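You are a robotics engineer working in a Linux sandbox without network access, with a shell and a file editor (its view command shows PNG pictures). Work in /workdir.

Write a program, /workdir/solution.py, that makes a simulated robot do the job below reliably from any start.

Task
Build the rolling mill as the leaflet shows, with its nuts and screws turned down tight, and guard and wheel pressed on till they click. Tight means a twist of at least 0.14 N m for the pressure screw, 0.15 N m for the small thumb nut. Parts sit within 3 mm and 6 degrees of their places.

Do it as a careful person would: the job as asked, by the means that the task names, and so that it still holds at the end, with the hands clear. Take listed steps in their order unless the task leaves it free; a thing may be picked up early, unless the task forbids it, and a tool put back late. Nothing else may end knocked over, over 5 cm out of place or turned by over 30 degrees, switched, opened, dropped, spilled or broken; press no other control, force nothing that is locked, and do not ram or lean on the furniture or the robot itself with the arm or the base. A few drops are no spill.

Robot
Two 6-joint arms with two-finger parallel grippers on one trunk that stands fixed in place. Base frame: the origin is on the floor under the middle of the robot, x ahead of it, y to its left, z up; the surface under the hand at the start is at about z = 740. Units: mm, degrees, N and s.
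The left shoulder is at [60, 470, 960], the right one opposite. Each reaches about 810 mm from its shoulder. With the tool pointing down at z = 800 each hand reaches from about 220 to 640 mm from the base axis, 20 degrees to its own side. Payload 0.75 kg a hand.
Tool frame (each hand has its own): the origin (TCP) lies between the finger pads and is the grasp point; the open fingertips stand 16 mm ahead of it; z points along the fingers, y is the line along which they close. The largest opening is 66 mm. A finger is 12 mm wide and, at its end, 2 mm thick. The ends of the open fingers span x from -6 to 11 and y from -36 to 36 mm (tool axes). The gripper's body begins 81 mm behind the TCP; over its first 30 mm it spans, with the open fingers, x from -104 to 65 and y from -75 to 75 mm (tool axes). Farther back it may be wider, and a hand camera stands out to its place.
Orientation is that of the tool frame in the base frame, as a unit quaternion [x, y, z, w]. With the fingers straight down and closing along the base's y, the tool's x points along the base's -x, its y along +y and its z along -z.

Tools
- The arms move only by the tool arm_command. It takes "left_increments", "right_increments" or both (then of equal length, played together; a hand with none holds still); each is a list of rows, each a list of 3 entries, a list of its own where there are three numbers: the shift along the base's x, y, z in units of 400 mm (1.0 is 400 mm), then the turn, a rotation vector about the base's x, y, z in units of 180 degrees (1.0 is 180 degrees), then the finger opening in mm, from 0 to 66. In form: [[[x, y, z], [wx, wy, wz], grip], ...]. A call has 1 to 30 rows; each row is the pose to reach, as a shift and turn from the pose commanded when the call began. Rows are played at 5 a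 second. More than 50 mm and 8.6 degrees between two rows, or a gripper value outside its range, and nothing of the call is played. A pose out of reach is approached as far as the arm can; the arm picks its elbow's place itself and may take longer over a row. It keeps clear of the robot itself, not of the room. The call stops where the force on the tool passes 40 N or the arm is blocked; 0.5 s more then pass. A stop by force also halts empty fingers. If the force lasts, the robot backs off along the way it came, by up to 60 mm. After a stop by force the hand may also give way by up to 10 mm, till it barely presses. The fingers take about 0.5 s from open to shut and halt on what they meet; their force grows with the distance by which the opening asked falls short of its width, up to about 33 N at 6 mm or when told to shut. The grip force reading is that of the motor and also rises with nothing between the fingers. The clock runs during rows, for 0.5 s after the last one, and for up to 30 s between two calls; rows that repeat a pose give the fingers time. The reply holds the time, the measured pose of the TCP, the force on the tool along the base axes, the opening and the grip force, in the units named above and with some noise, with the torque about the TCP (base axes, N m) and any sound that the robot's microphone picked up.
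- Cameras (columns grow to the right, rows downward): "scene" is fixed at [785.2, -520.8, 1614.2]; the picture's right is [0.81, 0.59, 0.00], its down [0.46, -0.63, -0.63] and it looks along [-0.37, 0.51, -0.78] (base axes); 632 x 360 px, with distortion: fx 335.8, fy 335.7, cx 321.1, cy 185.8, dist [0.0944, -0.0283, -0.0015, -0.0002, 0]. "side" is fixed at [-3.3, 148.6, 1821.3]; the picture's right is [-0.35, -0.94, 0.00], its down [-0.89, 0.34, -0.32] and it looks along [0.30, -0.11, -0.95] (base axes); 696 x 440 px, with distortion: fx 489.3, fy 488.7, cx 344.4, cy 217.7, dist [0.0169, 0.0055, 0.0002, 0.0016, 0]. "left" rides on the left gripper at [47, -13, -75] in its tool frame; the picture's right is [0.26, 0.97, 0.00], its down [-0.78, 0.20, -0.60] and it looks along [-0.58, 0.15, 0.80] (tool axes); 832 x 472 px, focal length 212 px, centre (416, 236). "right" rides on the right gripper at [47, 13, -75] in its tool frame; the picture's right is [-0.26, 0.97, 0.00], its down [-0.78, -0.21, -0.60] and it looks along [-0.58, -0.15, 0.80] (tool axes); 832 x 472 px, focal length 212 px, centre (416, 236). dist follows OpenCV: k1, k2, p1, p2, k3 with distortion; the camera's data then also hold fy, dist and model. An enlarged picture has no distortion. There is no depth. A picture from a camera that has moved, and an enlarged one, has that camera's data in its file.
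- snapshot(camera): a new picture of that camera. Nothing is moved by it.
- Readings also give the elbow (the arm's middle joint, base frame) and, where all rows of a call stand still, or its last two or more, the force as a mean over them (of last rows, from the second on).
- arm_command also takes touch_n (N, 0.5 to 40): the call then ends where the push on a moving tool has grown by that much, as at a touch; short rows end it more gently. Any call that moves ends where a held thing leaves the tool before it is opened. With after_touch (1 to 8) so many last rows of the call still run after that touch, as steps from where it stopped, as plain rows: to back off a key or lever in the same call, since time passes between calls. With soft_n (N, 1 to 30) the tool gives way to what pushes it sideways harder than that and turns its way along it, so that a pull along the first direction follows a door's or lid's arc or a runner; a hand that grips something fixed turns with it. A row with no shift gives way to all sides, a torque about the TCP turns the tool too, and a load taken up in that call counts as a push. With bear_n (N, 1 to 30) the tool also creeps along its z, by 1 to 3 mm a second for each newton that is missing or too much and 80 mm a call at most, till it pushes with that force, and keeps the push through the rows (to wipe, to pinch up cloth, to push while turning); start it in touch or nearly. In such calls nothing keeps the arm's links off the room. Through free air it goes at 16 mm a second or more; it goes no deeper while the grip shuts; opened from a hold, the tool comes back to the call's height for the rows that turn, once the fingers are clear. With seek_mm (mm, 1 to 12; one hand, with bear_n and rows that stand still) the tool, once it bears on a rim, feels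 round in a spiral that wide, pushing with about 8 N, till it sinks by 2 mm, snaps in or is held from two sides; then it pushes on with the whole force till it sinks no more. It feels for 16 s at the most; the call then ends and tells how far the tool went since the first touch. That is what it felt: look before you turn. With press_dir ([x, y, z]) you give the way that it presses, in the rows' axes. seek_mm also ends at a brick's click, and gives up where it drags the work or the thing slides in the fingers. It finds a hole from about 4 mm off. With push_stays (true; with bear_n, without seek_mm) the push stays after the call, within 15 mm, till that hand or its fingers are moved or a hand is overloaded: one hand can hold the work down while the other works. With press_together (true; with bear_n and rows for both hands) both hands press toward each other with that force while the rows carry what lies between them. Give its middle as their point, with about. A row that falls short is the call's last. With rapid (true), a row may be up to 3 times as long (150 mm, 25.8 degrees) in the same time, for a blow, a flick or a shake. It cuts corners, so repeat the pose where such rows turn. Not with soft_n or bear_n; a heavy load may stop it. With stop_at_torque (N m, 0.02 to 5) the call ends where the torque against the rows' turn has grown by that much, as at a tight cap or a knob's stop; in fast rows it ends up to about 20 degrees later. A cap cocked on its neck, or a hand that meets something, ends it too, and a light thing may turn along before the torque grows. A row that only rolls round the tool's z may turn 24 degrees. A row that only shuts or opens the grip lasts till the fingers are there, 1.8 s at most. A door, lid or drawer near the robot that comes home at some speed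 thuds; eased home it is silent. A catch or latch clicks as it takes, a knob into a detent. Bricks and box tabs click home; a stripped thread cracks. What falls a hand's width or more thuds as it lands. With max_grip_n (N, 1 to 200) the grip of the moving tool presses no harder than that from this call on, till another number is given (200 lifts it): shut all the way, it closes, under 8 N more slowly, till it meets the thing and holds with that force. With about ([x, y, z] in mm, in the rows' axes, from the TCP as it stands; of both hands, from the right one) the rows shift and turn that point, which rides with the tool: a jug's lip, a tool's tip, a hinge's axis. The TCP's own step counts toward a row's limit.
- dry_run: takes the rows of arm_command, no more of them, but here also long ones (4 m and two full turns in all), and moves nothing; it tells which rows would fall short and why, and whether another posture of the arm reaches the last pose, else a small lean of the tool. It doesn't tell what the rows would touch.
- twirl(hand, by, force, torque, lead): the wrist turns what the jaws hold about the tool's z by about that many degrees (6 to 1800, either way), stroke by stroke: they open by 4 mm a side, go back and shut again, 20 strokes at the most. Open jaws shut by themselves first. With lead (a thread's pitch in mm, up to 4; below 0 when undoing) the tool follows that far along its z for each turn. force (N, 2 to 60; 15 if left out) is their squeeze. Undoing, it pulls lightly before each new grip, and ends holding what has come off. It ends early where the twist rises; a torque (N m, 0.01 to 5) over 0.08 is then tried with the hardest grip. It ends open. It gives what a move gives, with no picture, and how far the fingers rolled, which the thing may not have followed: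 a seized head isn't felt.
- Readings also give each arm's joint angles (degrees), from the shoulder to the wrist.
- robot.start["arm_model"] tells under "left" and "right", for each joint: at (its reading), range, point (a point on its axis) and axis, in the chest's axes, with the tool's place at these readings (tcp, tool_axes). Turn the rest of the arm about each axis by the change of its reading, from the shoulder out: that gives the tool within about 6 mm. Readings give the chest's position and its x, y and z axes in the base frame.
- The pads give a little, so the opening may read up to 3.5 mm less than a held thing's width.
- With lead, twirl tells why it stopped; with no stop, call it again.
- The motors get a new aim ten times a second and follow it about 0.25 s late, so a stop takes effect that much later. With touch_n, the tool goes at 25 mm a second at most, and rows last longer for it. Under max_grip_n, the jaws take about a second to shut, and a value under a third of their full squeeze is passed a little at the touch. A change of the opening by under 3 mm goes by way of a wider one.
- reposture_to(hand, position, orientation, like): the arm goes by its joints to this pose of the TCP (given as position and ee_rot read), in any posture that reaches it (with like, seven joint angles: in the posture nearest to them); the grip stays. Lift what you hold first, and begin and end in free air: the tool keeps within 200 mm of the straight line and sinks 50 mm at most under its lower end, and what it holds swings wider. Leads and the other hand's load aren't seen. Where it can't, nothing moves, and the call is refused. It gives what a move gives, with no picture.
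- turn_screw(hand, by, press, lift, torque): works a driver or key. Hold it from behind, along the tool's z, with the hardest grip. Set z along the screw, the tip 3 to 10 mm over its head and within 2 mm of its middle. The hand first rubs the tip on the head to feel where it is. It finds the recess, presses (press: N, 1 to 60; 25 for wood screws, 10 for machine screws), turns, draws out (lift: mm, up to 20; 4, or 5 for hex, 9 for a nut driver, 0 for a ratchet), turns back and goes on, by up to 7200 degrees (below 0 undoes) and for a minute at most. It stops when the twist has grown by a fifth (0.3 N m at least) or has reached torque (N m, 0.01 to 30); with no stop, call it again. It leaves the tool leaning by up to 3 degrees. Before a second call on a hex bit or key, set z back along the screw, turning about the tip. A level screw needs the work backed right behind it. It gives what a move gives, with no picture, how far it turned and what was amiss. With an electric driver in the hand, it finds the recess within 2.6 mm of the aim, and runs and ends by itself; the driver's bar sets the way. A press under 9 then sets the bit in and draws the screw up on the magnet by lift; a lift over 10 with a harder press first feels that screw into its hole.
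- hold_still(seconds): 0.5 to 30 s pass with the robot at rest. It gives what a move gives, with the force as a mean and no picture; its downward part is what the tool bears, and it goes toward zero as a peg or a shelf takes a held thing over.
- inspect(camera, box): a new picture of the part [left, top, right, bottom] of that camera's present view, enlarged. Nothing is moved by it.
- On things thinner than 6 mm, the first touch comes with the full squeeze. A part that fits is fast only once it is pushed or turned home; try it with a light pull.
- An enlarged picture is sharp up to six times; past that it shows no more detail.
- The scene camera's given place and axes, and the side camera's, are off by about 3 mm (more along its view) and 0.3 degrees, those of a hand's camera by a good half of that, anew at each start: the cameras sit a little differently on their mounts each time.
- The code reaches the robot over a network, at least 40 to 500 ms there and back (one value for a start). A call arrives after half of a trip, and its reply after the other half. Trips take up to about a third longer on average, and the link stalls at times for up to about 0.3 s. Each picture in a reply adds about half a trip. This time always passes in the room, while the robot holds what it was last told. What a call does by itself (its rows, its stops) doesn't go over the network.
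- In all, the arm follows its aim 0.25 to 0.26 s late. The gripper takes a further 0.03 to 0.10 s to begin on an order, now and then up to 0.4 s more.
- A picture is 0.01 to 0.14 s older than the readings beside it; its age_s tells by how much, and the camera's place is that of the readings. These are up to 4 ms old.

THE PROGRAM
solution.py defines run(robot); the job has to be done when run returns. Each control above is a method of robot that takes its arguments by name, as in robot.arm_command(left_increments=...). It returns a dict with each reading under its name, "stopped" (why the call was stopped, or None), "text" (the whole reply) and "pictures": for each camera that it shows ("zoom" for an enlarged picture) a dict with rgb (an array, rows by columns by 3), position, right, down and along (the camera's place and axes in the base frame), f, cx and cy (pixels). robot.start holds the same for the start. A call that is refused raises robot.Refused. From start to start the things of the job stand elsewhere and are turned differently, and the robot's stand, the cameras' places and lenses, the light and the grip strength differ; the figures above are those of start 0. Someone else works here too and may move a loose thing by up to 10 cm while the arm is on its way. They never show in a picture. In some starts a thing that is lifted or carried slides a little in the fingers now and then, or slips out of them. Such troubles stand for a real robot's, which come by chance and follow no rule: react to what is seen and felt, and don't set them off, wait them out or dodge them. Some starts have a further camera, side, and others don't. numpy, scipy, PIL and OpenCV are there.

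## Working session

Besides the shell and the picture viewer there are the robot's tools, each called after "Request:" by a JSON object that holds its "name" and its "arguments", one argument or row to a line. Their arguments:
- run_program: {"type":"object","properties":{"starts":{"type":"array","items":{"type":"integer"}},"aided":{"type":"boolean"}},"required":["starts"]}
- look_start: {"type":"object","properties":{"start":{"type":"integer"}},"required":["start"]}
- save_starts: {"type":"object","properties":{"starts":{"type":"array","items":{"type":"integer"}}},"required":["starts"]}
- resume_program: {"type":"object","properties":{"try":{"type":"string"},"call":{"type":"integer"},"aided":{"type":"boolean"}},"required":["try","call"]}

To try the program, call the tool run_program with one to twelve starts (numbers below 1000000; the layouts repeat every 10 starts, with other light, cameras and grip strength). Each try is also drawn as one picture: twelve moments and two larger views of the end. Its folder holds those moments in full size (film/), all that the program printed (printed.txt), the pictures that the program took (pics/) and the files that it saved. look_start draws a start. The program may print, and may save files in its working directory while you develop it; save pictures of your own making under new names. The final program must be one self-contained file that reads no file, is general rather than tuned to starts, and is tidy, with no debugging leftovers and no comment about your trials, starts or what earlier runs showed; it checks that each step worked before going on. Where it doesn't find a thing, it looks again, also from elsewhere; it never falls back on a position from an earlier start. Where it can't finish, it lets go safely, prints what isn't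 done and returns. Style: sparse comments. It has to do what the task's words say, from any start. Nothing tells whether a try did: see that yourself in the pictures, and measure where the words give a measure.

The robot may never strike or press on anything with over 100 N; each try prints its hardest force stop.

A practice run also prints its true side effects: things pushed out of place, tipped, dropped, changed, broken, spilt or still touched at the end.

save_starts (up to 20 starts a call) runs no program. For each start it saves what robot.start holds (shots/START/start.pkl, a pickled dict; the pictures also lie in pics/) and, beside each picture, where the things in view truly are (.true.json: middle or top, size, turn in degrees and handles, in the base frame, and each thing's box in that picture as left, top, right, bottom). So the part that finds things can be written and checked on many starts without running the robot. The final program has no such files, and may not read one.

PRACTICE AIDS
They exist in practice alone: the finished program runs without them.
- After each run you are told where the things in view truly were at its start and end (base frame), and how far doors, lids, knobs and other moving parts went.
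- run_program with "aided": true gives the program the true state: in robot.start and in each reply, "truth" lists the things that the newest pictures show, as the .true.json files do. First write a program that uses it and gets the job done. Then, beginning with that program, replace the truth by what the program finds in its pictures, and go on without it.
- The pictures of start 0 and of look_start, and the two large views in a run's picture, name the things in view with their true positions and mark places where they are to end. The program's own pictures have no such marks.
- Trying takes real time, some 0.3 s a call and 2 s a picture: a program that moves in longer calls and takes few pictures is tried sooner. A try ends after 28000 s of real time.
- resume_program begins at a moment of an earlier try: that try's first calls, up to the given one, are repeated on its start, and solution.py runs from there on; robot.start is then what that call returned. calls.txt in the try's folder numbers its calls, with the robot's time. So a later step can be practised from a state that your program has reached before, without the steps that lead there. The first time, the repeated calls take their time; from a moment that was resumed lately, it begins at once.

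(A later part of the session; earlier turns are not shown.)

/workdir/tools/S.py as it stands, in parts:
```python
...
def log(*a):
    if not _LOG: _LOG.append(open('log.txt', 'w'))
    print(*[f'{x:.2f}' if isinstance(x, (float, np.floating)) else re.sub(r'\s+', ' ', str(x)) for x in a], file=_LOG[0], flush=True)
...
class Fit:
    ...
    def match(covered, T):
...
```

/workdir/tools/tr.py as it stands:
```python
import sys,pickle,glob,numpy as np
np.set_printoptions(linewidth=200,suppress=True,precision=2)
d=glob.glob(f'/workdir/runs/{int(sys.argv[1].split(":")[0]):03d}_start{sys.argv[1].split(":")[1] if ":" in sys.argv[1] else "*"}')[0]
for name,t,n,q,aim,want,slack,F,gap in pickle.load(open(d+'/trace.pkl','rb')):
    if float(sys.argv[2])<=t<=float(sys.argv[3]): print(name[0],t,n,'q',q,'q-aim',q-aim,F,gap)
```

```bash
cd /workdir && G='righted\|home\|spot' W=200 tools/P 39 43 496 545 | cut -c1-170; python3 tools/tr.py 39:43 712 724;  G='creep\|righted\|home\|spot' W=200 tools/P 39 43 612 690 | cut -c1-170; G='righted\|home\|spot' W=200 tools/P 39 47 880 910 | cut -c1-170
```

```text
 examine short roller 0.57 [0.65 0.77 0. 1.] [-0.41 1. -0.38 2.31 0.1 -1.2]
 [o070]pick left short roller [624.28 271.61 775.13] cost 0.83 0.98 0.06 tilt 29.95 open 44.00 32 askew 0 lead inf
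 creep [0.23 0.04 -0.22 0.21 0.94 0.32] [-15. 3.7 4.9]
 creep [-0.14 0.09 -0.05 0.21 0.01 0.14] [-14.7 3. 4.3]
 creep [-0.22 0.2 0.01 -1.01 0.11 -0.1] [-14.5 4.4 4.1]
 creep [-0.13 0.25 0.35 0.87 -0.77 0.54] [-15.2 4. 4.5]
 creep [0.24 0.02 0.14 -0.15 -0.12 -0.44] [-15. 4.7 4.8]
 gap 31.30 [-10.3 4.2 4.4]
STOP left 721.40 stopped in row 6 (left hand): the force on the tool passed its limit at 40 N (the readings are from after the stop); the commanded pose is now the measur
TROUBLE the left arm met something on its way
 settle [-0.09 0.28 0.56 1.29 -1.12 -1.44] [0.26 0.42 0.1 0.01 -0.02 -3.36] 724.40
 held short roller 0.62 0.90 [0.09 1.1 -0.28 0.56 0.18 -0.49] 31.30
 [o071] creep [0.46 0.54 -0.42 -3.34 0.17 -4.55] [-20.2 5.5 3.6]
 creep [0.02 -0.02 0. -0.94 -1.53 -1.9] [-18. 4.7 3.2]
 creep [0.01 -0.21 -0.06 0.27 -1.93 -1.99] [-22.2 4.9 1.6]
 creep [0.08 -0.29 -0.03 0.68 -1.82 -2.11] [-10. 1.3 1.1]
 creep [0.08 -0.29 -0.03 0.68 -1.82 -2.11] [-16.1 1.4 -0.4]
 creep [0.24 -0.3 0.01 0.79 -1.29 -2.35] [-7. 0.4 0.8]
set down short roller [0.33 -0.75 -0.15 1.65 -0.91 1.] [-7.2 0.3 3.4]
 examine short roller 0.57 [0.64 0.78 0. 1.] [-0.5 -1.12 -0.18 0.42 0.3 -1.17]
 [o072]route short roller 11.88 left [492.33 501.27 757.3] 739.60
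 examine short roller 0.54 [0.62 0.76 0. 1.] [-1.94 -0.25 -0.72 -0.83 0.76 1.39]
 [o073]pick left short roller [625.61 271.79 776.34] cost 0.44 0.98 0.07 tilt 32.95 open 44.00 32 askew 0 lead inf
 creep [0.29 0.03 -0.36 -0.2 1.18 0.7] [-14.1 3.1 4.7]
 creep [0.29 0.04 -0.36 -0.5 0.24 0.28] [-14.8 3.4 4.6]
 creep [-0.14 -0.04 -0.02 -0.13 0.39 -0.08] [-14.2 3.8 5.]
 creep [-0.03 -0.15 -0.14 -0.54 -0.75 -0.32] [-14.2 3.8 5.]
 creep [-0.02 0.02 0.26 -0.71 -0.27 -0.36] [-14. 3.4 5.]
 gap 31.30 [-11.6 2.4 5.3]
 held short roller 0.58 0.91 [0.14 0.09 -0.36 -0.99 0.08 3.95] 31.00
 [o074] creep [-0.43 0.23 0.02 -0.62 -0.4 -2.67] [0. 0.7 0.]
 creep [-0.3 -0.34 0.28 0.56 -0.3 -0.76] [3.2 -1.1 1.3]
set down short roller [-0.11 -0.47 0.09 0.52 -0.27 1.55] [-10.1 0.7 8.6]
 examine short roller 0.54 [0.59 0.87 0.01 1.] [1.54 1.74 0.53 -2.76 -4.52 0.35]
 [o075]route short roller 3.08 left seat 771.00
 examine short roller 0.57 [0.6 0.9 0. 1.] [-1.34 -1.81 -0.49 0.15 1.33 -1.52]
 [o076]pick left short roller [496.01 494.5 757.63] cost 0.27 0.98 1.93 tilt 24.96 open 44.00 32 askew 0 lead inf
 creep [-0.05 -0.28 -0.35 0.7 0.9 1.14] [-1.7 0.8 5.]
l 712.6 2 q [13.38 40.34 83.79 26.04 32.58 75.71] q-aim [-0.11  0.38  0.57 -0.33  0.37  0.3 ] [-15.    3.7   4.9] 44.0
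l 713.5 2 q [13.57 41.53 82.93 26.69 32.2  75.54] q-aim [-0.19  0.44  0.54  0.06  0.3   0.  ] [-14.7   3.    4.3] 44.0
l 714.5 2 q [13.76 42.54 82.32 26.93 31.86 75.52] q-aim [-0.21  0.33  0.82  0.32  0.24 -0.36] [-14.5   4.4   4.1] 44.0
l 715.5 2 q [14.08 43.92 80.72 26.19 31.85 76.77] q-aim [-0.11  0.53  0.24 -0.4   0.61  0.48] [-15.2   4.    4.5] 44.0
l 716.5 2 q [14.34 44.95 80.17 25.93 31.18 76.69] q-aim [-0.02  0.45  0.53 -0.56  0.15  0.88] [-15.    4.7   4.8] 44.0
l 717.5 1 q [14.3  45.03 80.07 26.21 31.19 76.18] q-aim [-0.06  0.53  0.42 -0.28  0.16  0.37] [-10.3   4.2   4.4] 31.3
l 719.6 8 q [14.3  40.45 79.69 22.12 37.62 80.49] q-aim [-0.05  4.14  0.98  0.05  0.04 -0.38] [  0.2  -0.2 -15.1] 31.3
l 721.4 17 q [13.56 39.01 77.63 17.62 45.25 77.  ] q-aim [  5.48  10.07  -3.77  21.06 -20.4   79.12] [ 2.7  0.1 -0.9] 31.3
l 723.6 8 q [13.67 36.17 74.8  15.95 50.73 80.11] q-aim [ 0.11  3.22  0.21 -0.04 -0.05  0.68] [  1.1   0.2 -14.4] 31.3
pick left half bearing [422.66 329.93 756.26] cost 2.38 1.61 3.08 tilt 40.00 open 37.00 25 askew 0 lead 65.75
 gap 24.80 [-3.9 4.8 6.]
 held half bearing 0.87 0.78 [-0.3 -0.34 0.06 0.81 0.46 -1.01] 24.80
 [o093] frame 0.78 0.42 [-0.89 -1.69 -0.07 -4.41 3.13 -0.63]
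 [o094] [o095] engage half bearing (0, 0) in 7.20 of 9 [0.64 0.83] [0.4 -2.9 4.9]
 engage half bearing (0, 0) in 7.20 of 9 [0.64 0.83] [0.4 -2.9 4.9]
 held half bearing 0.85 0.69 [-0.04 0.12 -0.35 -0.09 0.16 0.31] 24.80
 [o096] in half bearing early 9.00 short 11.89 [-0.44 -0.27 -0.05 -0.05 -0.9 11.91] [1. -1.6 4.8] False
 frame 0.77 0.50 [-0.77 -1.75 -0.07 -3.73 2.69 -0.64]
 [o097] [o098] [o099]gauge half bearing [0.86 0.86 0.86 0.86 0.86 0.86 0.59] 0.90 [-0.96 -6.52 -0.23 -0.55 0.1 9.3] ray 18.35
 frame 0.71 0.29 [-0.92 -1.21 -0.18 -3.89 1.93 0.28]
 [o100] [o101] [o102]gauge half bearing [0.28 0.38 0.84 0.84 0.82 0.26 0.28] 0.92 [-2.28 -6.2 0.05 -0.75 0.51 9.9] ray 45.91
 frame 0.70 0.38 [-0.99 -1.39 -0.23 -3.4 2.02 0.33]
 [o103] [o104] [o105]gauge half bearing [0.25 0.29 0.84 0.84 0.77 0.23 0.26] 0.89 [-1.71 -6.21 -0.13 -0.96 0.29 9.79] ray 52.49
 frame 0.66 0.24 [-0.59 -1.21 -0.12 -3.51 2.17 -0.48]
 [o106] [o107] [o108]gauge half bearing [0.45 0.47 0.84 0.84 0.43 0.32 0.25] 0.83 [-1.58 -6.06 -0.18 -0.64 -0.19 10.] ray 56.86
UNSEAT half bearing
TROUBLE the half bearing is not in its place
route half bearing 3.47 right seat 362.70
 examine half bearing 0.71 0 [-0.66 -0.32 0.19 0.94 -0.53 2.63]
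 [o109]pick right half bearing [379.45 -46.15 852.49] cost 0.06 1.08 2.31 tilt 23.16 open 37.00 25 askew 0 lead 30.46
 gap 24.50 [-7.1 -12.6 0.7]
 held half bearing 0.87 0.58 [0.31 -0.01 -0.16 0.36 0.42 0.69] 24.50
 [o110] frame 0.80 0.24 [-0.82 -1.14 0. -3.48 2.45 1.16]
 [o111] [o112] engage half bearing (0, 0) in 10.54 of 9 [0.3 0.18] [2. 1.8 5.]
 engage half bearing (0, 0) in 10.54 of 9 [0.3 0.18] [2. 1.8 5.]
 held half bearing 0.88 0.38 [0.03 -0.1 -0.03 -0. 0.01 -0.03] 24.50
 [o113] in half bearing early 9.00 short 9.04 [0.14 0.09 0.1 -0.11 0.01 9.04] [1.2 1.8 4.5] False
 frame 0.80 0.34 [-0.78 -1.34 0. -3.27 2.2 1.24]
 [o114] [o115] [o116]gauge half bearing [0.93 0.93 0.69 0.57 0.46 0.45 0.4] 0.76 [0.57 0.44 -0.2 0.13 -0.02 -0.09] ray 37.23
DONE 11 yoke 1396.80
route yoke 13.47 left seat 1333.10
 examine yoke 0.60 [0.83 0.51 0. 1.] [0.19 0.1 0.2 1.02 -2.34 2.73]
 [o137] examine nut 0.77 [0.8 0.94 0. 1.] [0.78 -2.8 -5.56 -2.09 1.99 3.21]
 [o138]pick left yoke [438.86 -134.61 758.35] cost 10.75 3.04 0.60 tilt 39.96 open 48.00 20 askew 30 lead 43.03
 creep [-0.34 0.49 0.16 -2.03 2.52 1.16] [-9.7 17.9 4.4]
 creep [-0.39 0.38 0.15 -0.89 0.2 0.66] [-9.3 18.2 5.2]
 creep [-0.44 0.23 0.12 -1.09 -0.79 0.35] [-10.2 20.3 5.4]
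 creep [-0.11 -0.01 0.03 -0.12 0.48 0.6] [-10.4 19.5 5.2]
 gap 0.00 [-5.6 8.3 4.5]
TROUBLE the fingers have missed the yoke
route yoke 14.39 left seat 1433.80
 examine yoke 0.18 [0.4 0.21 0.03 1.] [3.36 1.12 1.7 16.36 20.16 0.45]
 [o139]lost yoke [438.86 -134.61 758.35]
TROUBLE the yoke is not where it was
route yoke 19.91 right [498. -390. 740.] 1453.00
 examine yoke 0.80 [0.85 0.89 0. 0.96] [1.31 -0.74 0.18 0.45 -0.44 3.39]
```

```bash
cd /workdir && n=$(grep -n "TROUBLE the wheel does not go in" runs/039_start47/log.txt | head -1 | cut -d: -f1); G='righted\|home\|spot' W=200 tools/P 39 47 $((n-3)) $((n+40)) | cut -c1-170; cat src/25_finding.py
```

```text
 held wheel 0.85 0.65 [0.04 -0.67 0.03 -0.07 -0. 0.08] 11.50
 [o231]TROUBLE the wheel does not go in
 held wheel 0.82 0.66 [-0.16 0.13 -0.21 -0.3 0.11 0.16] 11.50
 [o232] creep [-0.19 -0.08 -0.71 1.05 -0.73 8.13] [-4.3 -1. 11.9]
 creep [0.64 -0.1 -1.22 0.75 0.06 6.96] [-1.4 1.2 11.9]
 creep [0.62 -0.06 -1.26 -0.4 -0.79 1.8] [-0.4 1.8 10.5]
 creep [0.2 -0.21 -0.2 0.17 0.61 4.75] [-2.1 2.3 14.7]
 creep [0.14 0.23 0.01 -1.02 0.48 -0.07] [-4.2 1. 9.8]
set down wheel [-0.02 0.5 0.04 -1.87 0.21 -4.68] [-0.2 3.5 9.1]
 examine wheel 0.11 [0.31 0.21 0.25 0.88] [-0.56 -5.01 1.52 0.56 -0.18 -2.65]
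 [o233]lost wheel [517.02 -253.97 793.53]
 examine wheel 0.86 [0.9 0.99 0.04 1.] [1.31 0.13 -3.86 -0.39 -0.9 3.7]
 [o234]TROUBLE there is no way to bring a wheel to its place
 examine wheel 0.86 [0.9 0.99 0.04 1.] [0.2 0.06 -0.62 -0.53 -0.03 -0.14]
 [o235]TROUBLE there is no way to bring a wheel to its place


# ---------------------------------------------------------------- telling parts apart

class Part:
    """pose is in the base frame while the part lies loose; seat, on the frame, once it is fitted.

    lead is the evidence that it lies this way round rather than as its lookalike.
    """

    def __init__(self, kind, pose, quality, view, lead=0.0):
        self.kind, self.pose, self.quality, self.lead = kind, pose, quality, lead
        self.seat, self.examined, self.way_out = None, False, 40 * Z
        ray = self.middle - view.pose[:3, 3]
        self.spread = (0.014 * norm(ray)) ** 2 * np.eye(3) + 0.04 ** 2 * np.outer(ray, ray)
        self.view = view  # DEV

    @property
    def thing(self):
        return self.kind.shape, self.pose

    @property
    def middle(self):
        return apply(self.pose, self.kind.shape.centre)

    def correct(self, offset, spread):
        gain = self.spread @ np.linalg.inv(self.spread + spread)
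        self.pose, self.spread = shift(gain @ offset) @ self.pose, self.spread - gain @ self.spread

    def ground(self):
        """Draws the estimate along its line of sight to about the table's height."""
        if self.kind not in (LONG, SHORT):
            lowest = apply(self.pose, self.kind.shape.corners)[:, 2].min()
            self.correct(Z * (TABLE + 6 - lowest), np.diag([1e6, 1e6, 36]))

    def belief(self, pose):
        """What speaks for that pose being the right way round, or against it."""
        if self.kind not in LOOKALIKES:
            return 0.0
        axis = LOOKALIKES[self.kind][1]
        along = self.pose[:3, axis] @ pose[:3, axis]
        return min(self.lead, 60) * np.sign(along) * (abs(along) > 0.7)

    def same_as(self, other):
        gap = other.middle - self.middle
        spread = self.spread + other.spread + (self.kind.shape.radius / 8) ** 2 * np.eye(3)
        return self.kind.colour == other.kind.colour and gap @ np.linalg.solve(spread, gap) < 11


def righted(kind, fit, view, others, belief=0.0):
    """The fit or that of its lookalike, whichever has more to show for itself, and by how much."""
    if kind not in LOOKALIKES:
        return fit, np.inf
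    rival = Fit(kind.shape, fit.pose @ LOOKALIKES[kind][0], [view], 2, others)
    lead = fit.evidence - rival.evidence + belief
    log('   righted', kind.name, fit.evidence - rival.evidence, belief)  # DEV
    return fit if lead >= 0 else rival, abs(lead)


def likeness(kind, fit, view, mask, others, in_sight=0.85):
    """0 to 1: the edges match, the colour fills the outline, and it stops there."""
    if not fit.score or apply(fit.pose, kind.shape.corners)[:, 2].min() < TABLE - 14:
        return 0.0
    scale = view.scale(apply(fit.pose, kind.shape.centre))
    body = view.silhouette((kind.shape, fit.pose))
    free = view.uncovered(others)
    inside = (body > 0) & free
    around = (grown(body, 3.5 * scale) > grown(body, scale)) & free
    if not inside.any() or not around.any():
        return 0.0
    fit.info = (fit.score, mask[inside].mean(), mask[around].mean(), fit.seen)  # DEV
    return fit.score * np.sqrt(mask[inside].mean()) * (1 - mask[around].mean()) * min(fit.seen / in_sight, 1)


def blob_area(view, blob):
    return blob.sum() / view.scale(view.ground(np.argwhere(blob).mean(0)[::-1], TABLE + 15)) ** 2


def part_sized(view, blob, masks):
    if not 90 < blob_area(view, blob) < 14000 or not grown(blob, -1).any():
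        return False
    return (masks['table'] | masks['wood'])[grown(blob, 4) > grown(blob, 1)].mean() > 0.25


def recognise(view, mask, blob, kinds, others):
    """The kind, fit and likeness that account best for a blob: lying flat or, failing that, leaning."""
    kinds = [kind for kind in kinds if blob_area(view, blob) > 0.25 * kind.shape.radius ** 2]
    found = []
    for leaning in (False, True):
        for kind in kinds:
            for fit in search(kind.shape, view, mask, blob, kind.attitudes(leaning), others, 3, TABLE + 5):
                share = view.silhouette((kind.shape, fit.pose))[blob].mean()
                found.append((likeness(kind, fit, view, mask, others), share ** 0.3, kind, fit))
        quality, _, kind, fit = max(found, key=lambda f: f[0] * f[1], default=(0, 0, None, None))
        if not 0.25 < quality < 0.58:
            break
    log('  rec', leaning, [(f[2].name[:6], round(float(f[0]), 2)) for f in sorted(found, key=lambda f: -f[0] * f[1])[:5]], np.array(getattr(fit, 'info', 0)))  # DEV
    return (kind, fit, quality) if quality > 0.4 else None


def roller_kind(view, pose):
    """The two rollers differ only by the long one's end; None where that is out of sight."""
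    points = apply(pose, grid((66, 84), 1, 1, 2))
    if view.sees(points).mean() < 0.6:
        return None
    columns, rows = np.round(view.project(points[view.sees(points)])).astype(int).T
    return LONG if colours(view)['grey'][rows, columns].mean() > 0.5 else SHORT


def carried_over(mask, view, zoom):
    """A mask of a whole view, as it lies in an enlarged part of it."""
    factor = zoom.f / view.f
    warp = np.c_[factor * np.eye(2), zoom.centre - factor * view.centre]
    return cv2.warpAffine(mask.astype('u1'), warp, zoom.rgb.shape[1::-1]) > 0
```

```bash
cd /workdir && cat src/20_vision.py
```

```text
# ---------------------------------------------------------------- pictures

class View:
    """One picture of a hand camera, or a scaled part of it."""

    def __init__(self, picture, arm):
        self.rgb, self.f = picture['rgb'], picture['f']
        self.centre = np.array([picture['cx'], picture['cy']]) - 0.5
        self.arm, self.fingers = arm, finger_shape(round(arm.gap))
        self.joints = arm.ik(camera_pose(picture) @ inv(arm.given_mount))
        self.tool, self.pose = arm.true_poses(self.joints)
        self.levels = {}

    def local(self, points):
        return (points - self.pose[:3, 3]) @ self.pose[:3, :3]

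    def project(self, points):
        local = self.local(points)
        return self.centre + self.f * local[..., :2] / np.maximum(local[..., 2:], 5)

    def scale(self, point):
        """Pixels per mm at that point."""
        return self.f / max(self.local(point)[2], 5)

    def ground(self, pixels, z):
        flat = (np.asarray(pixels, float) - self.centre) / self.f
        rays = flat @ self.pose[:3, :2].T + self.pose[:3, 2]
        return self.pose[:3, 3] + rays * (z - self.pose[2, 3]) / np.minimum(rays[..., 2:], -1e-3)

    def within(self, pixels, border=3):
        return ((pixels > border) & (pixels < np.array(self.rgb.shape[1::-1]) - border - 1)).all(-1)

    def sees(self, points, others=()):
        seen = self.within(self.project(points)) & (self.local(points)[:, 2] > 25)
        eye = self.pose[:3, 3]
        rays = unit(points - eye)
        for shape, T in [(self.fingers, self.tool), *others]:
            middle = apply(T, shape.centre) - eye
            near = seen & (norm(np.cross(rays, middle), axis=-1) < shape.radius)
            if near.any():
                seen[near] = ~shape.hides(apply(inv(T), points[near]), apply(inv(T), eye))
        return seen

    def edges(self, shape, T, others=()):
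        """Visible edge points, their pixels and normals, and the share of edges not hidden."""
        points, along = shape.outline(apply(inv(T), self.pose[:3, 3]))
        points, along = apply(T, points), along @ T[:3, :3].T
        seen = self.sees(points, others)
        points, along = points[seen], along[seen]
        pixels = self.project(points)
        normals = unit(self.project(points + 0.1 * along) - pixels)[:, ::-1] * (1, -1)
        return points, pixels, normals, seen.mean() if len(seen) else 0.0

    def silhouette(self, *things):
        canvas = np.zeros(self.rgb.shape[:2], 'u1')
        for shape, T in things:
            pixels = np.round(np.clip(self.project(apply(T, shape.corners)), -1e4, 1e4) * 8).astype('i4')
            for solid in np.split(pixels, np.cumsum([len(s) for s in shape.solids[:-1]])):
                cv2.fillConvexPoly(canvas, cv2.convexHull(solid), 1, shift=3)
        return canvas

    def uncovered(self, things=(), margin=0):
        """Where neither the fingers nor those things are in the picture."""
        return grown(self.silhouette((self.fingers, self.tool), *things), margin) == 0

    def aimed(self, point, scale, size):
        """A small view from the same place straight at the point, and a warp of pictures into it."""
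        view = copy.copy(self)
        local = self.local(point)
        view.pose, view.f = self.pose @ swing(Z, local), scale * norm(local)
        view.centre, view.rgb = np.full(2, size // 2), np.zeros((size, size, 3), 'u1')
        rays = np.dstack([*(np.mgrid[:size, :size][::-1] - size // 2), np.full((size, size), view.f)])
        source = self.project(apply(view.pose, rays)).astype('f4')
        blur = 0.3 + 0.4 * self.scale(point) / scale
        return view, lambda image: cv2.remap(cv2.GaussianBlur(image.astype('f4'), (0, 0), blur),
                                             source, None, cv2.INTER_LINEAR)

    def level(self, k):
        """The picture halved k times, and the contrast that its grain alone gives."""
        if k not in self.levels:
            if k:
                image = cv2.pyrDown(self.level(k - 1)[0])
            else:
                image = cv2.GaussianBlur(16 * np.sqrt(self.rgb.astype('f4') + 5), (0, 0), 0.8)
            grain = np.median(norm(image[::3, 2::3] - image[::3, :-2:3], axis=2))
            self.levels[k] = image, 1.5 * grain + 3
        return self.levels[k]

    def steps(self, pixels, normals, reach):
        """Offsets and weights of the strongest contrasts within reach along each normal."""
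        k = int(np.clip(np.ceil(np.log2(reach / 10)), 0, 4))
        image, grain = self.level(k)
        count = max(3, int(np.ceil(reach / 2 ** k)))
        line = pixels[:, None] / 2 ** k + np.arange(-count - 2, count + 3)[:, None] * normals[:, None]
        profile = 0
        for aside in (-1.5, 0, 1.5):
            grid = (line + aside * (normals[:, None, ::-1] * (1, -1))).astype('f4')
            profile = profile + cv2.remap(image, grid, None, cv2.INTER_LINEAR,
                                          borderMode=cv2.BORDER_REPLICATE) / 3
        contrast = norm(profile[:, 2:] - profile[:, :-2], axis=2)
        a, b, c = contrast[:, :-2], contrast[:, 1:-1], contrast[:, 2:]
        peaks = np.where((b > a) & (b >= c), b, 0)
        best = np.argsort(-peaks, 1)[:, :3]
        a, b, c, peaks = (np.take_along_axis(v, best, 1) for v in (a, b, c, peaks))
        offsets = best - count + np.clip(0.5 * (a - c) / (a - 2 * b + c - 1e-6), -0.5, 0.5)
        return offsets * 2 ** k, peaks ** 2 / (peaks ** 2 + grain ** 2)


def camera_pose(picture):
    T = shift(picture['position'])
    axes = np.transpose([picture['right'], picture['down'], picture['along']])
    T[:3, :3] = Rotation.from_matrix(axes).as_matrix()
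    return T


ON_TABLE = np.diag([4, 4, 0, 0, 0, 0.1])


class Fit:
    """A pose drawn to the edges in some views; the prior is a weight matrix on the step from it."""

    def __init__(self, shape, start, views, reach=3.0, others=(), prior=None):
        self.pose, self.score, self.seen, self.evidence = start, 0.0, 0.0, 0.0
        self.weight = np.zeros((6, 6))
        prior = np.zeros((6, 6)) if prior is None else prior
        damping = np.diag([(shape.radius / 57) ** 2] * 3 + [1] * 3) * 0.02
        for reach in [*np.geomspace(max(reach, 1.0), 1.0, 2 + int(np.log2(max(reach, 1)))), 0.8]:
            rows = [self.measure(shape, view, reach, others) for view in views]
            rows = [row for row in rows if row]
            if not rows:
                self.score = 0.0
                return
            slopes, offsets, strength, finest, seen = (np.concatenate(v) for v in zip(*rows))
            step, home = np.zeros(6), step_between(self.pose, start, shape.centre)
            for width in np.geomspace(reach / 2, reach / 5, 6):
                width = np.maximum(width, finest)[:, None]
                errors = (offsets - (slopes @ step)[:, None]) / width
                weights = strength * np.exp(-errors ** 2 / 2)
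                weights /= (weights.sum(1, keepdims=True) + 0.2) * 12 * width ** 2
                self.weight = slopes.T @ (slopes * weights.sum(1, keepdims=True))
                step = np.linalg.solve(self.weight + prior + damping,
                                       slopes.T @ (weights * offsets).sum(1) + prior @ home)
            self.pose = nudged(self.pose, step, shape.centre)
        support = (strength * np.exp(-errors ** 2 / 6)).max(1)
        self.score, self.seen, self.evidence = support.mean(), seen.mean(), (support - 0.4).sum() * shape.spacing

    def measure(self, shape, view, reach, others):
        points, pixels, normals, seen = view.edges(shape, self.pose, others)
        if len(points) < 15:
            return None
        middle = apply(self.pose, shape.centre)
        scale, local = view.scale(middle), view.local(points)
        offsets, strength = view.steps(pixels, normals, reach * scale)
        depth = local[:, 2:]
        push = np.c_[normals, -(normals * local[:, :2] / depth).sum(1)] @ view.pose[:3, :3].T
        slopes = np.c_[np.radians(np.cross(points - middle, push)), push]
        return slopes, offsets * depth / view.f, strength, np.full(len(points), 0.7 / scale), [seen]


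def search(shape, view, mask, blob, attitudes, others=(), keep=3, floor=TABLE):
    """Fits of a shape to a blob of a mask, from those attitudes that cover and match it best."""
    seed = view.ground(np.argwhere(blob).mean(0)[::-1], floor + shape.centre[2])
    small, warp = view.aimed(seed, 28 / shape.radius, 130)
    votes = warp(view.uncovered(others) * (2.0 * mask - 1))
    slants, nudges = slant_maps(warp(view.level(0)[0])), np.mgrid[-3:4, -3:4].reshape(2, -1).T

    def slid(T, pixels):
        middle = apply(T, shape.centre)
        return shift(small.ground(small.project(middle) + pixels, middle[2]) - middle) @ T

    def cover(T):
        stamp = small.silhouette((shape, T))
        x, y, w, h = cv2.boundingRect(stamp)
        if not w * h:
            return 0.0, T
        covers = cv2.matchTemplate(votes, stamp[y:y + h, x:x + w].astype('f4'), cv2.TM_CCORR)
        _, best, _, at = cv2.minMaxLoc(covers)
        return best, slid(T, np.subtract(at, (x, y)))

    def match(covered, T):
        _, pixels, normals, _ = small.edges(shape, T, others)
        if len(pixels) < 15:
            return 0.0, T
        at = np.clip(np.round(pixels).astype(int) + nudges[:, None], 0, 129)
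        slant = np.round(np.arctan2(normals[:, 1], normals[:, 0]) * 8 / np.pi).astype(int) % 8
        matches = slants[slant, at[..., 1], at[..., 0]].mean(1)
        return matches.max() * covered, slid(T, nudges[matches.argmax()])

    def ranked(entries):
        return [T for _, T in sorted(entries, key=lambda entry: -entry[0])]

    poses = [resting(shape, attitude, seed, floor) for attitude in attitudes]
    poses = ranked(cover(slid(T, small.centre - small.project(apply(T, shape.centre)))) for T in poses)
    poses = ranked(match(*cover(T)) for T in poses[:14 * keep])
    return [Fit(shape, T, [view], shape.radius / 9, others) for T in poses[:keep]]


def resting(shape, attitude, spot, floor=TABLE):
    about = attitude @ shift(-shape.centre)
    return shift(spot[0], spot[1], floor - apply(about, shape.corners)[:, 2].min()) @ about


def slant_maps(image):
    """For eight edge slants, how much each pixel lies on such an edge."""
    gx, gy = cv2.Sobel(image, -1, 1, 0) / 4, cv2.Sobel(image, -1, 0, 1) / 4
    maps = []
    for a in np.arange(8) * np.pi / 8:
        across = norm(gx * np.cos(a) + gy * np.sin(a), axis=2)
        contrast = np.maximum(across - norm(gy * np.cos(a) - gx * np.sin(a), axis=2), 0)
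        maps.append(cv2.GaussianBlur((contrast / (contrast + 12)).astype('f4'), (0, 0), 0.7))
    return np.array(maps)


def blobs(mask, least):
    count, labels, stats, _ = cv2.connectedComponentsWithStats(mask.astype('u1'))
    order = sorted(range(1, count), key=lambda k: -stats[k, cv2.CC_STAT_AREA])
    return [labels == k for k in order if stats[k, cv2.CC_STAT_AREA] >= least]



# Log red over green and log green over blue, taken from the table's.
HUES = {'table': [(0, 0), (-0.03, 0.02)],
        'wood': [(0.3, 0.18), (0.34, 0.26), (0.39, 0.38), (0.45, 0.5), (0.2, 0.12), (0.22, 0.04)],
        'copper': [(0.47, 0.32), (0.56, 0.38), (0.66, 0.5), (0.8, 0.72)],
        'brass': [(0.11, 0.3), (0.22, 0.45), (0.33, 0.62), (0.45, 0.85), (0.4, 1.3)],
        'red': [(0.6, 0.08), (0.8, 0.15), (1.2, 0.3)],
        'grey': [(0.08, -0.15), (0.12, -0.09)],
        'blue': [(-0.08, -0.3), (-0.25, -0.6)]}


def hue_table():
    cells = np.dstack(np.mgrid[-128:128, -128:128]) / 80
    return np.argmin([norm(cells[:, :, None] - hues, axis=3).min(2) for hues in HUES.values()], 0)


HUE_TABLE = hue_table()


def hues(view, blur):
    red, green, blue = np.moveaxis(np.log(cv2.GaussianBlur(view.rgb.astype('f4'), (0, 0), blur) + 6), -1, 0)
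    return np.dstack([red - green, green - blue])


def colours(view):
    """A mask for each of the colours of HUES."""
    cells = (hues(view, 0.7 + view.f / 1500) - view.arm.table_hue) * 80 + 128.5
    labels = HUE_TABLE[tuple(np.moveaxis(np.clip(cells, 0, 255).astype(int), -1, 0))]
    masks = {name: (labels == k).astype('u1') for k, name in enumerate(HUES)}
    light = cv2.GaussianBlur(view.rgb[..., 1], (0, 0), 1)
    usual = np.median(np.append(light[labels < 2], 100))
    masks['dark'] = masks['grey'] & (light < 0.85 * usual)
    return masks


def grown(mask, pixels):
    """Dilated by so many pixels, or eroded for a number below 0."""
    disc = cv2.getStructuringElement(cv2.MORPH_ELLIPSE, (2 * int(abs(pixels) + 0.5) + 1,) * 2)
    return (cv2.dilate if pixels > 0 else cv2.erode)(mask.astype('u1'), disc)
```

```bash
cd /workdir/tools && cat > /tmp/a.py <<'EOF'
import sys,glob,re,collections,numpy as np
R=collections.defaultdict(list);D=collections.defaultdict(list);SH=collections.defaultdict(list)
for d in sorted(glob.glob('/workdir/runs/03[89]_*')):
    last=None
    for l in open(d+'/log.txt'):
        l=re.sub(r'\[ +','[',re.sub(' +',' ',l)).strip()
        m=re.match(r'engage ([a-z ]+) .* in (\S+) of (\S+) \[(.*?)\]',l)
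        if m: last=m
        m=re.match(r'in ([a-z ]+) early (\S+) short (\S+)',l)
        if m and last: R[last[1]].append(round(float(np.hypot(*map(float,last[4].split()))),1)); D[last[1]].append(round(float(last[2])-float(last[3]),1)); SH[last[1]].append(round(float(m[3])-float(m[2]),1)); last=None
for k in R: print(k,len(R[k]),'lat',sorted(R[k])[-6:],'depth',sorted(D[k])[:6],'short',sorted(SH[k])[-7:])
EOF
python3 /tmp/a.py
```

```text
half bearing 32 lat [1.4, 1.4, 1.7, 1.8, 1.8, 2.1] depth [-1.8, -0.8, -0.7, -0.5, -0.4, -0.4] short [2.7, 2.9, 3.0, 3.5, 3.7, 5.0, 5.4]
long roller 7 lat [0.9, 1.9, 1.9, 2.5, 2.6, 2.9] depth [-1.9, -1.7, -0.9, -0.2, 1.0, 1.1] short [-0.4, 0.4, 1.0, 2.2, 5.4, 5.5, 5.8]
double bearing 16 lat [1.0, 1.0, 1.0, 1.3, 1.4, 1.5] depth [-2.9, -0.5, -0.1, 0.1, 0.5, 0.7] short [0.1, 0.6, 1.8, 2.5, 3.0, 9.5, 12.4]
short roller 7 lat [0.6, 0.6, 0.8, 1.4, 2.4, 4.3] depth [-2.1, -0.4, -0.4, 0.8, 0.8, 1.4] short [-0.4, -0.1, 0.1, 0.1, 0.3, 2.1, 5.7]
feed table 13 lat [1.1, 1.2, 1.3, 1.6, 1.8, 2.4] depth [-1.1, -0.6, 0.2, 0.6, 0.9, 1.0] short [0.0, 0.2, 0.3, 0.3, 0.4, 0.8, 2.4]
guard 14 lat [1.0, 1.1, 1.3, 1.4, 1.6, 2.7] depth [-2.5, -1.0, -0.8, -0.8, -0.5, -0.3] short [-0.4, -0.1, -0.1, 0.3, 1.6, 1.7, 3.5]
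yoke 17 lat [1.5, 1.5, 1.7, 1.8, 2.4, 2.5] depth [-2.9, -1.2, -0.7, -0.1, 0.1, 0.2] short [2.7, 5.0, 14.2, 14.9, 15.6, 15.8, 15.9]
nut 24 lat [1.6, 1.7, 1.8, 2.0, 2.0, 2.3] depth [-2.8, -2.7, -2.6, -2.1, -2.0, -1.9] short [8.2, 8.3, 8.4, 8.5, 8.7, 8.9, 9.4]
pressure screw 12 lat [1.3, 1.3, 1.4, 1.5, 2.0, 2.1] depth [-1.4, -1.2, -1.0, -0.5, 0.3, 0.4] short [8.0, 8.5, 8.9, 9.3, 9.5, 9.7, 10.3]
wheel 5 lat [0.3, 0.3, 0.8, 4.1, 4.6] depth [-2.2, -0.8, -0.2, 0.5, 2.4] short [-2.9, -1.9, -1.4, -0.8, 0.4]
```

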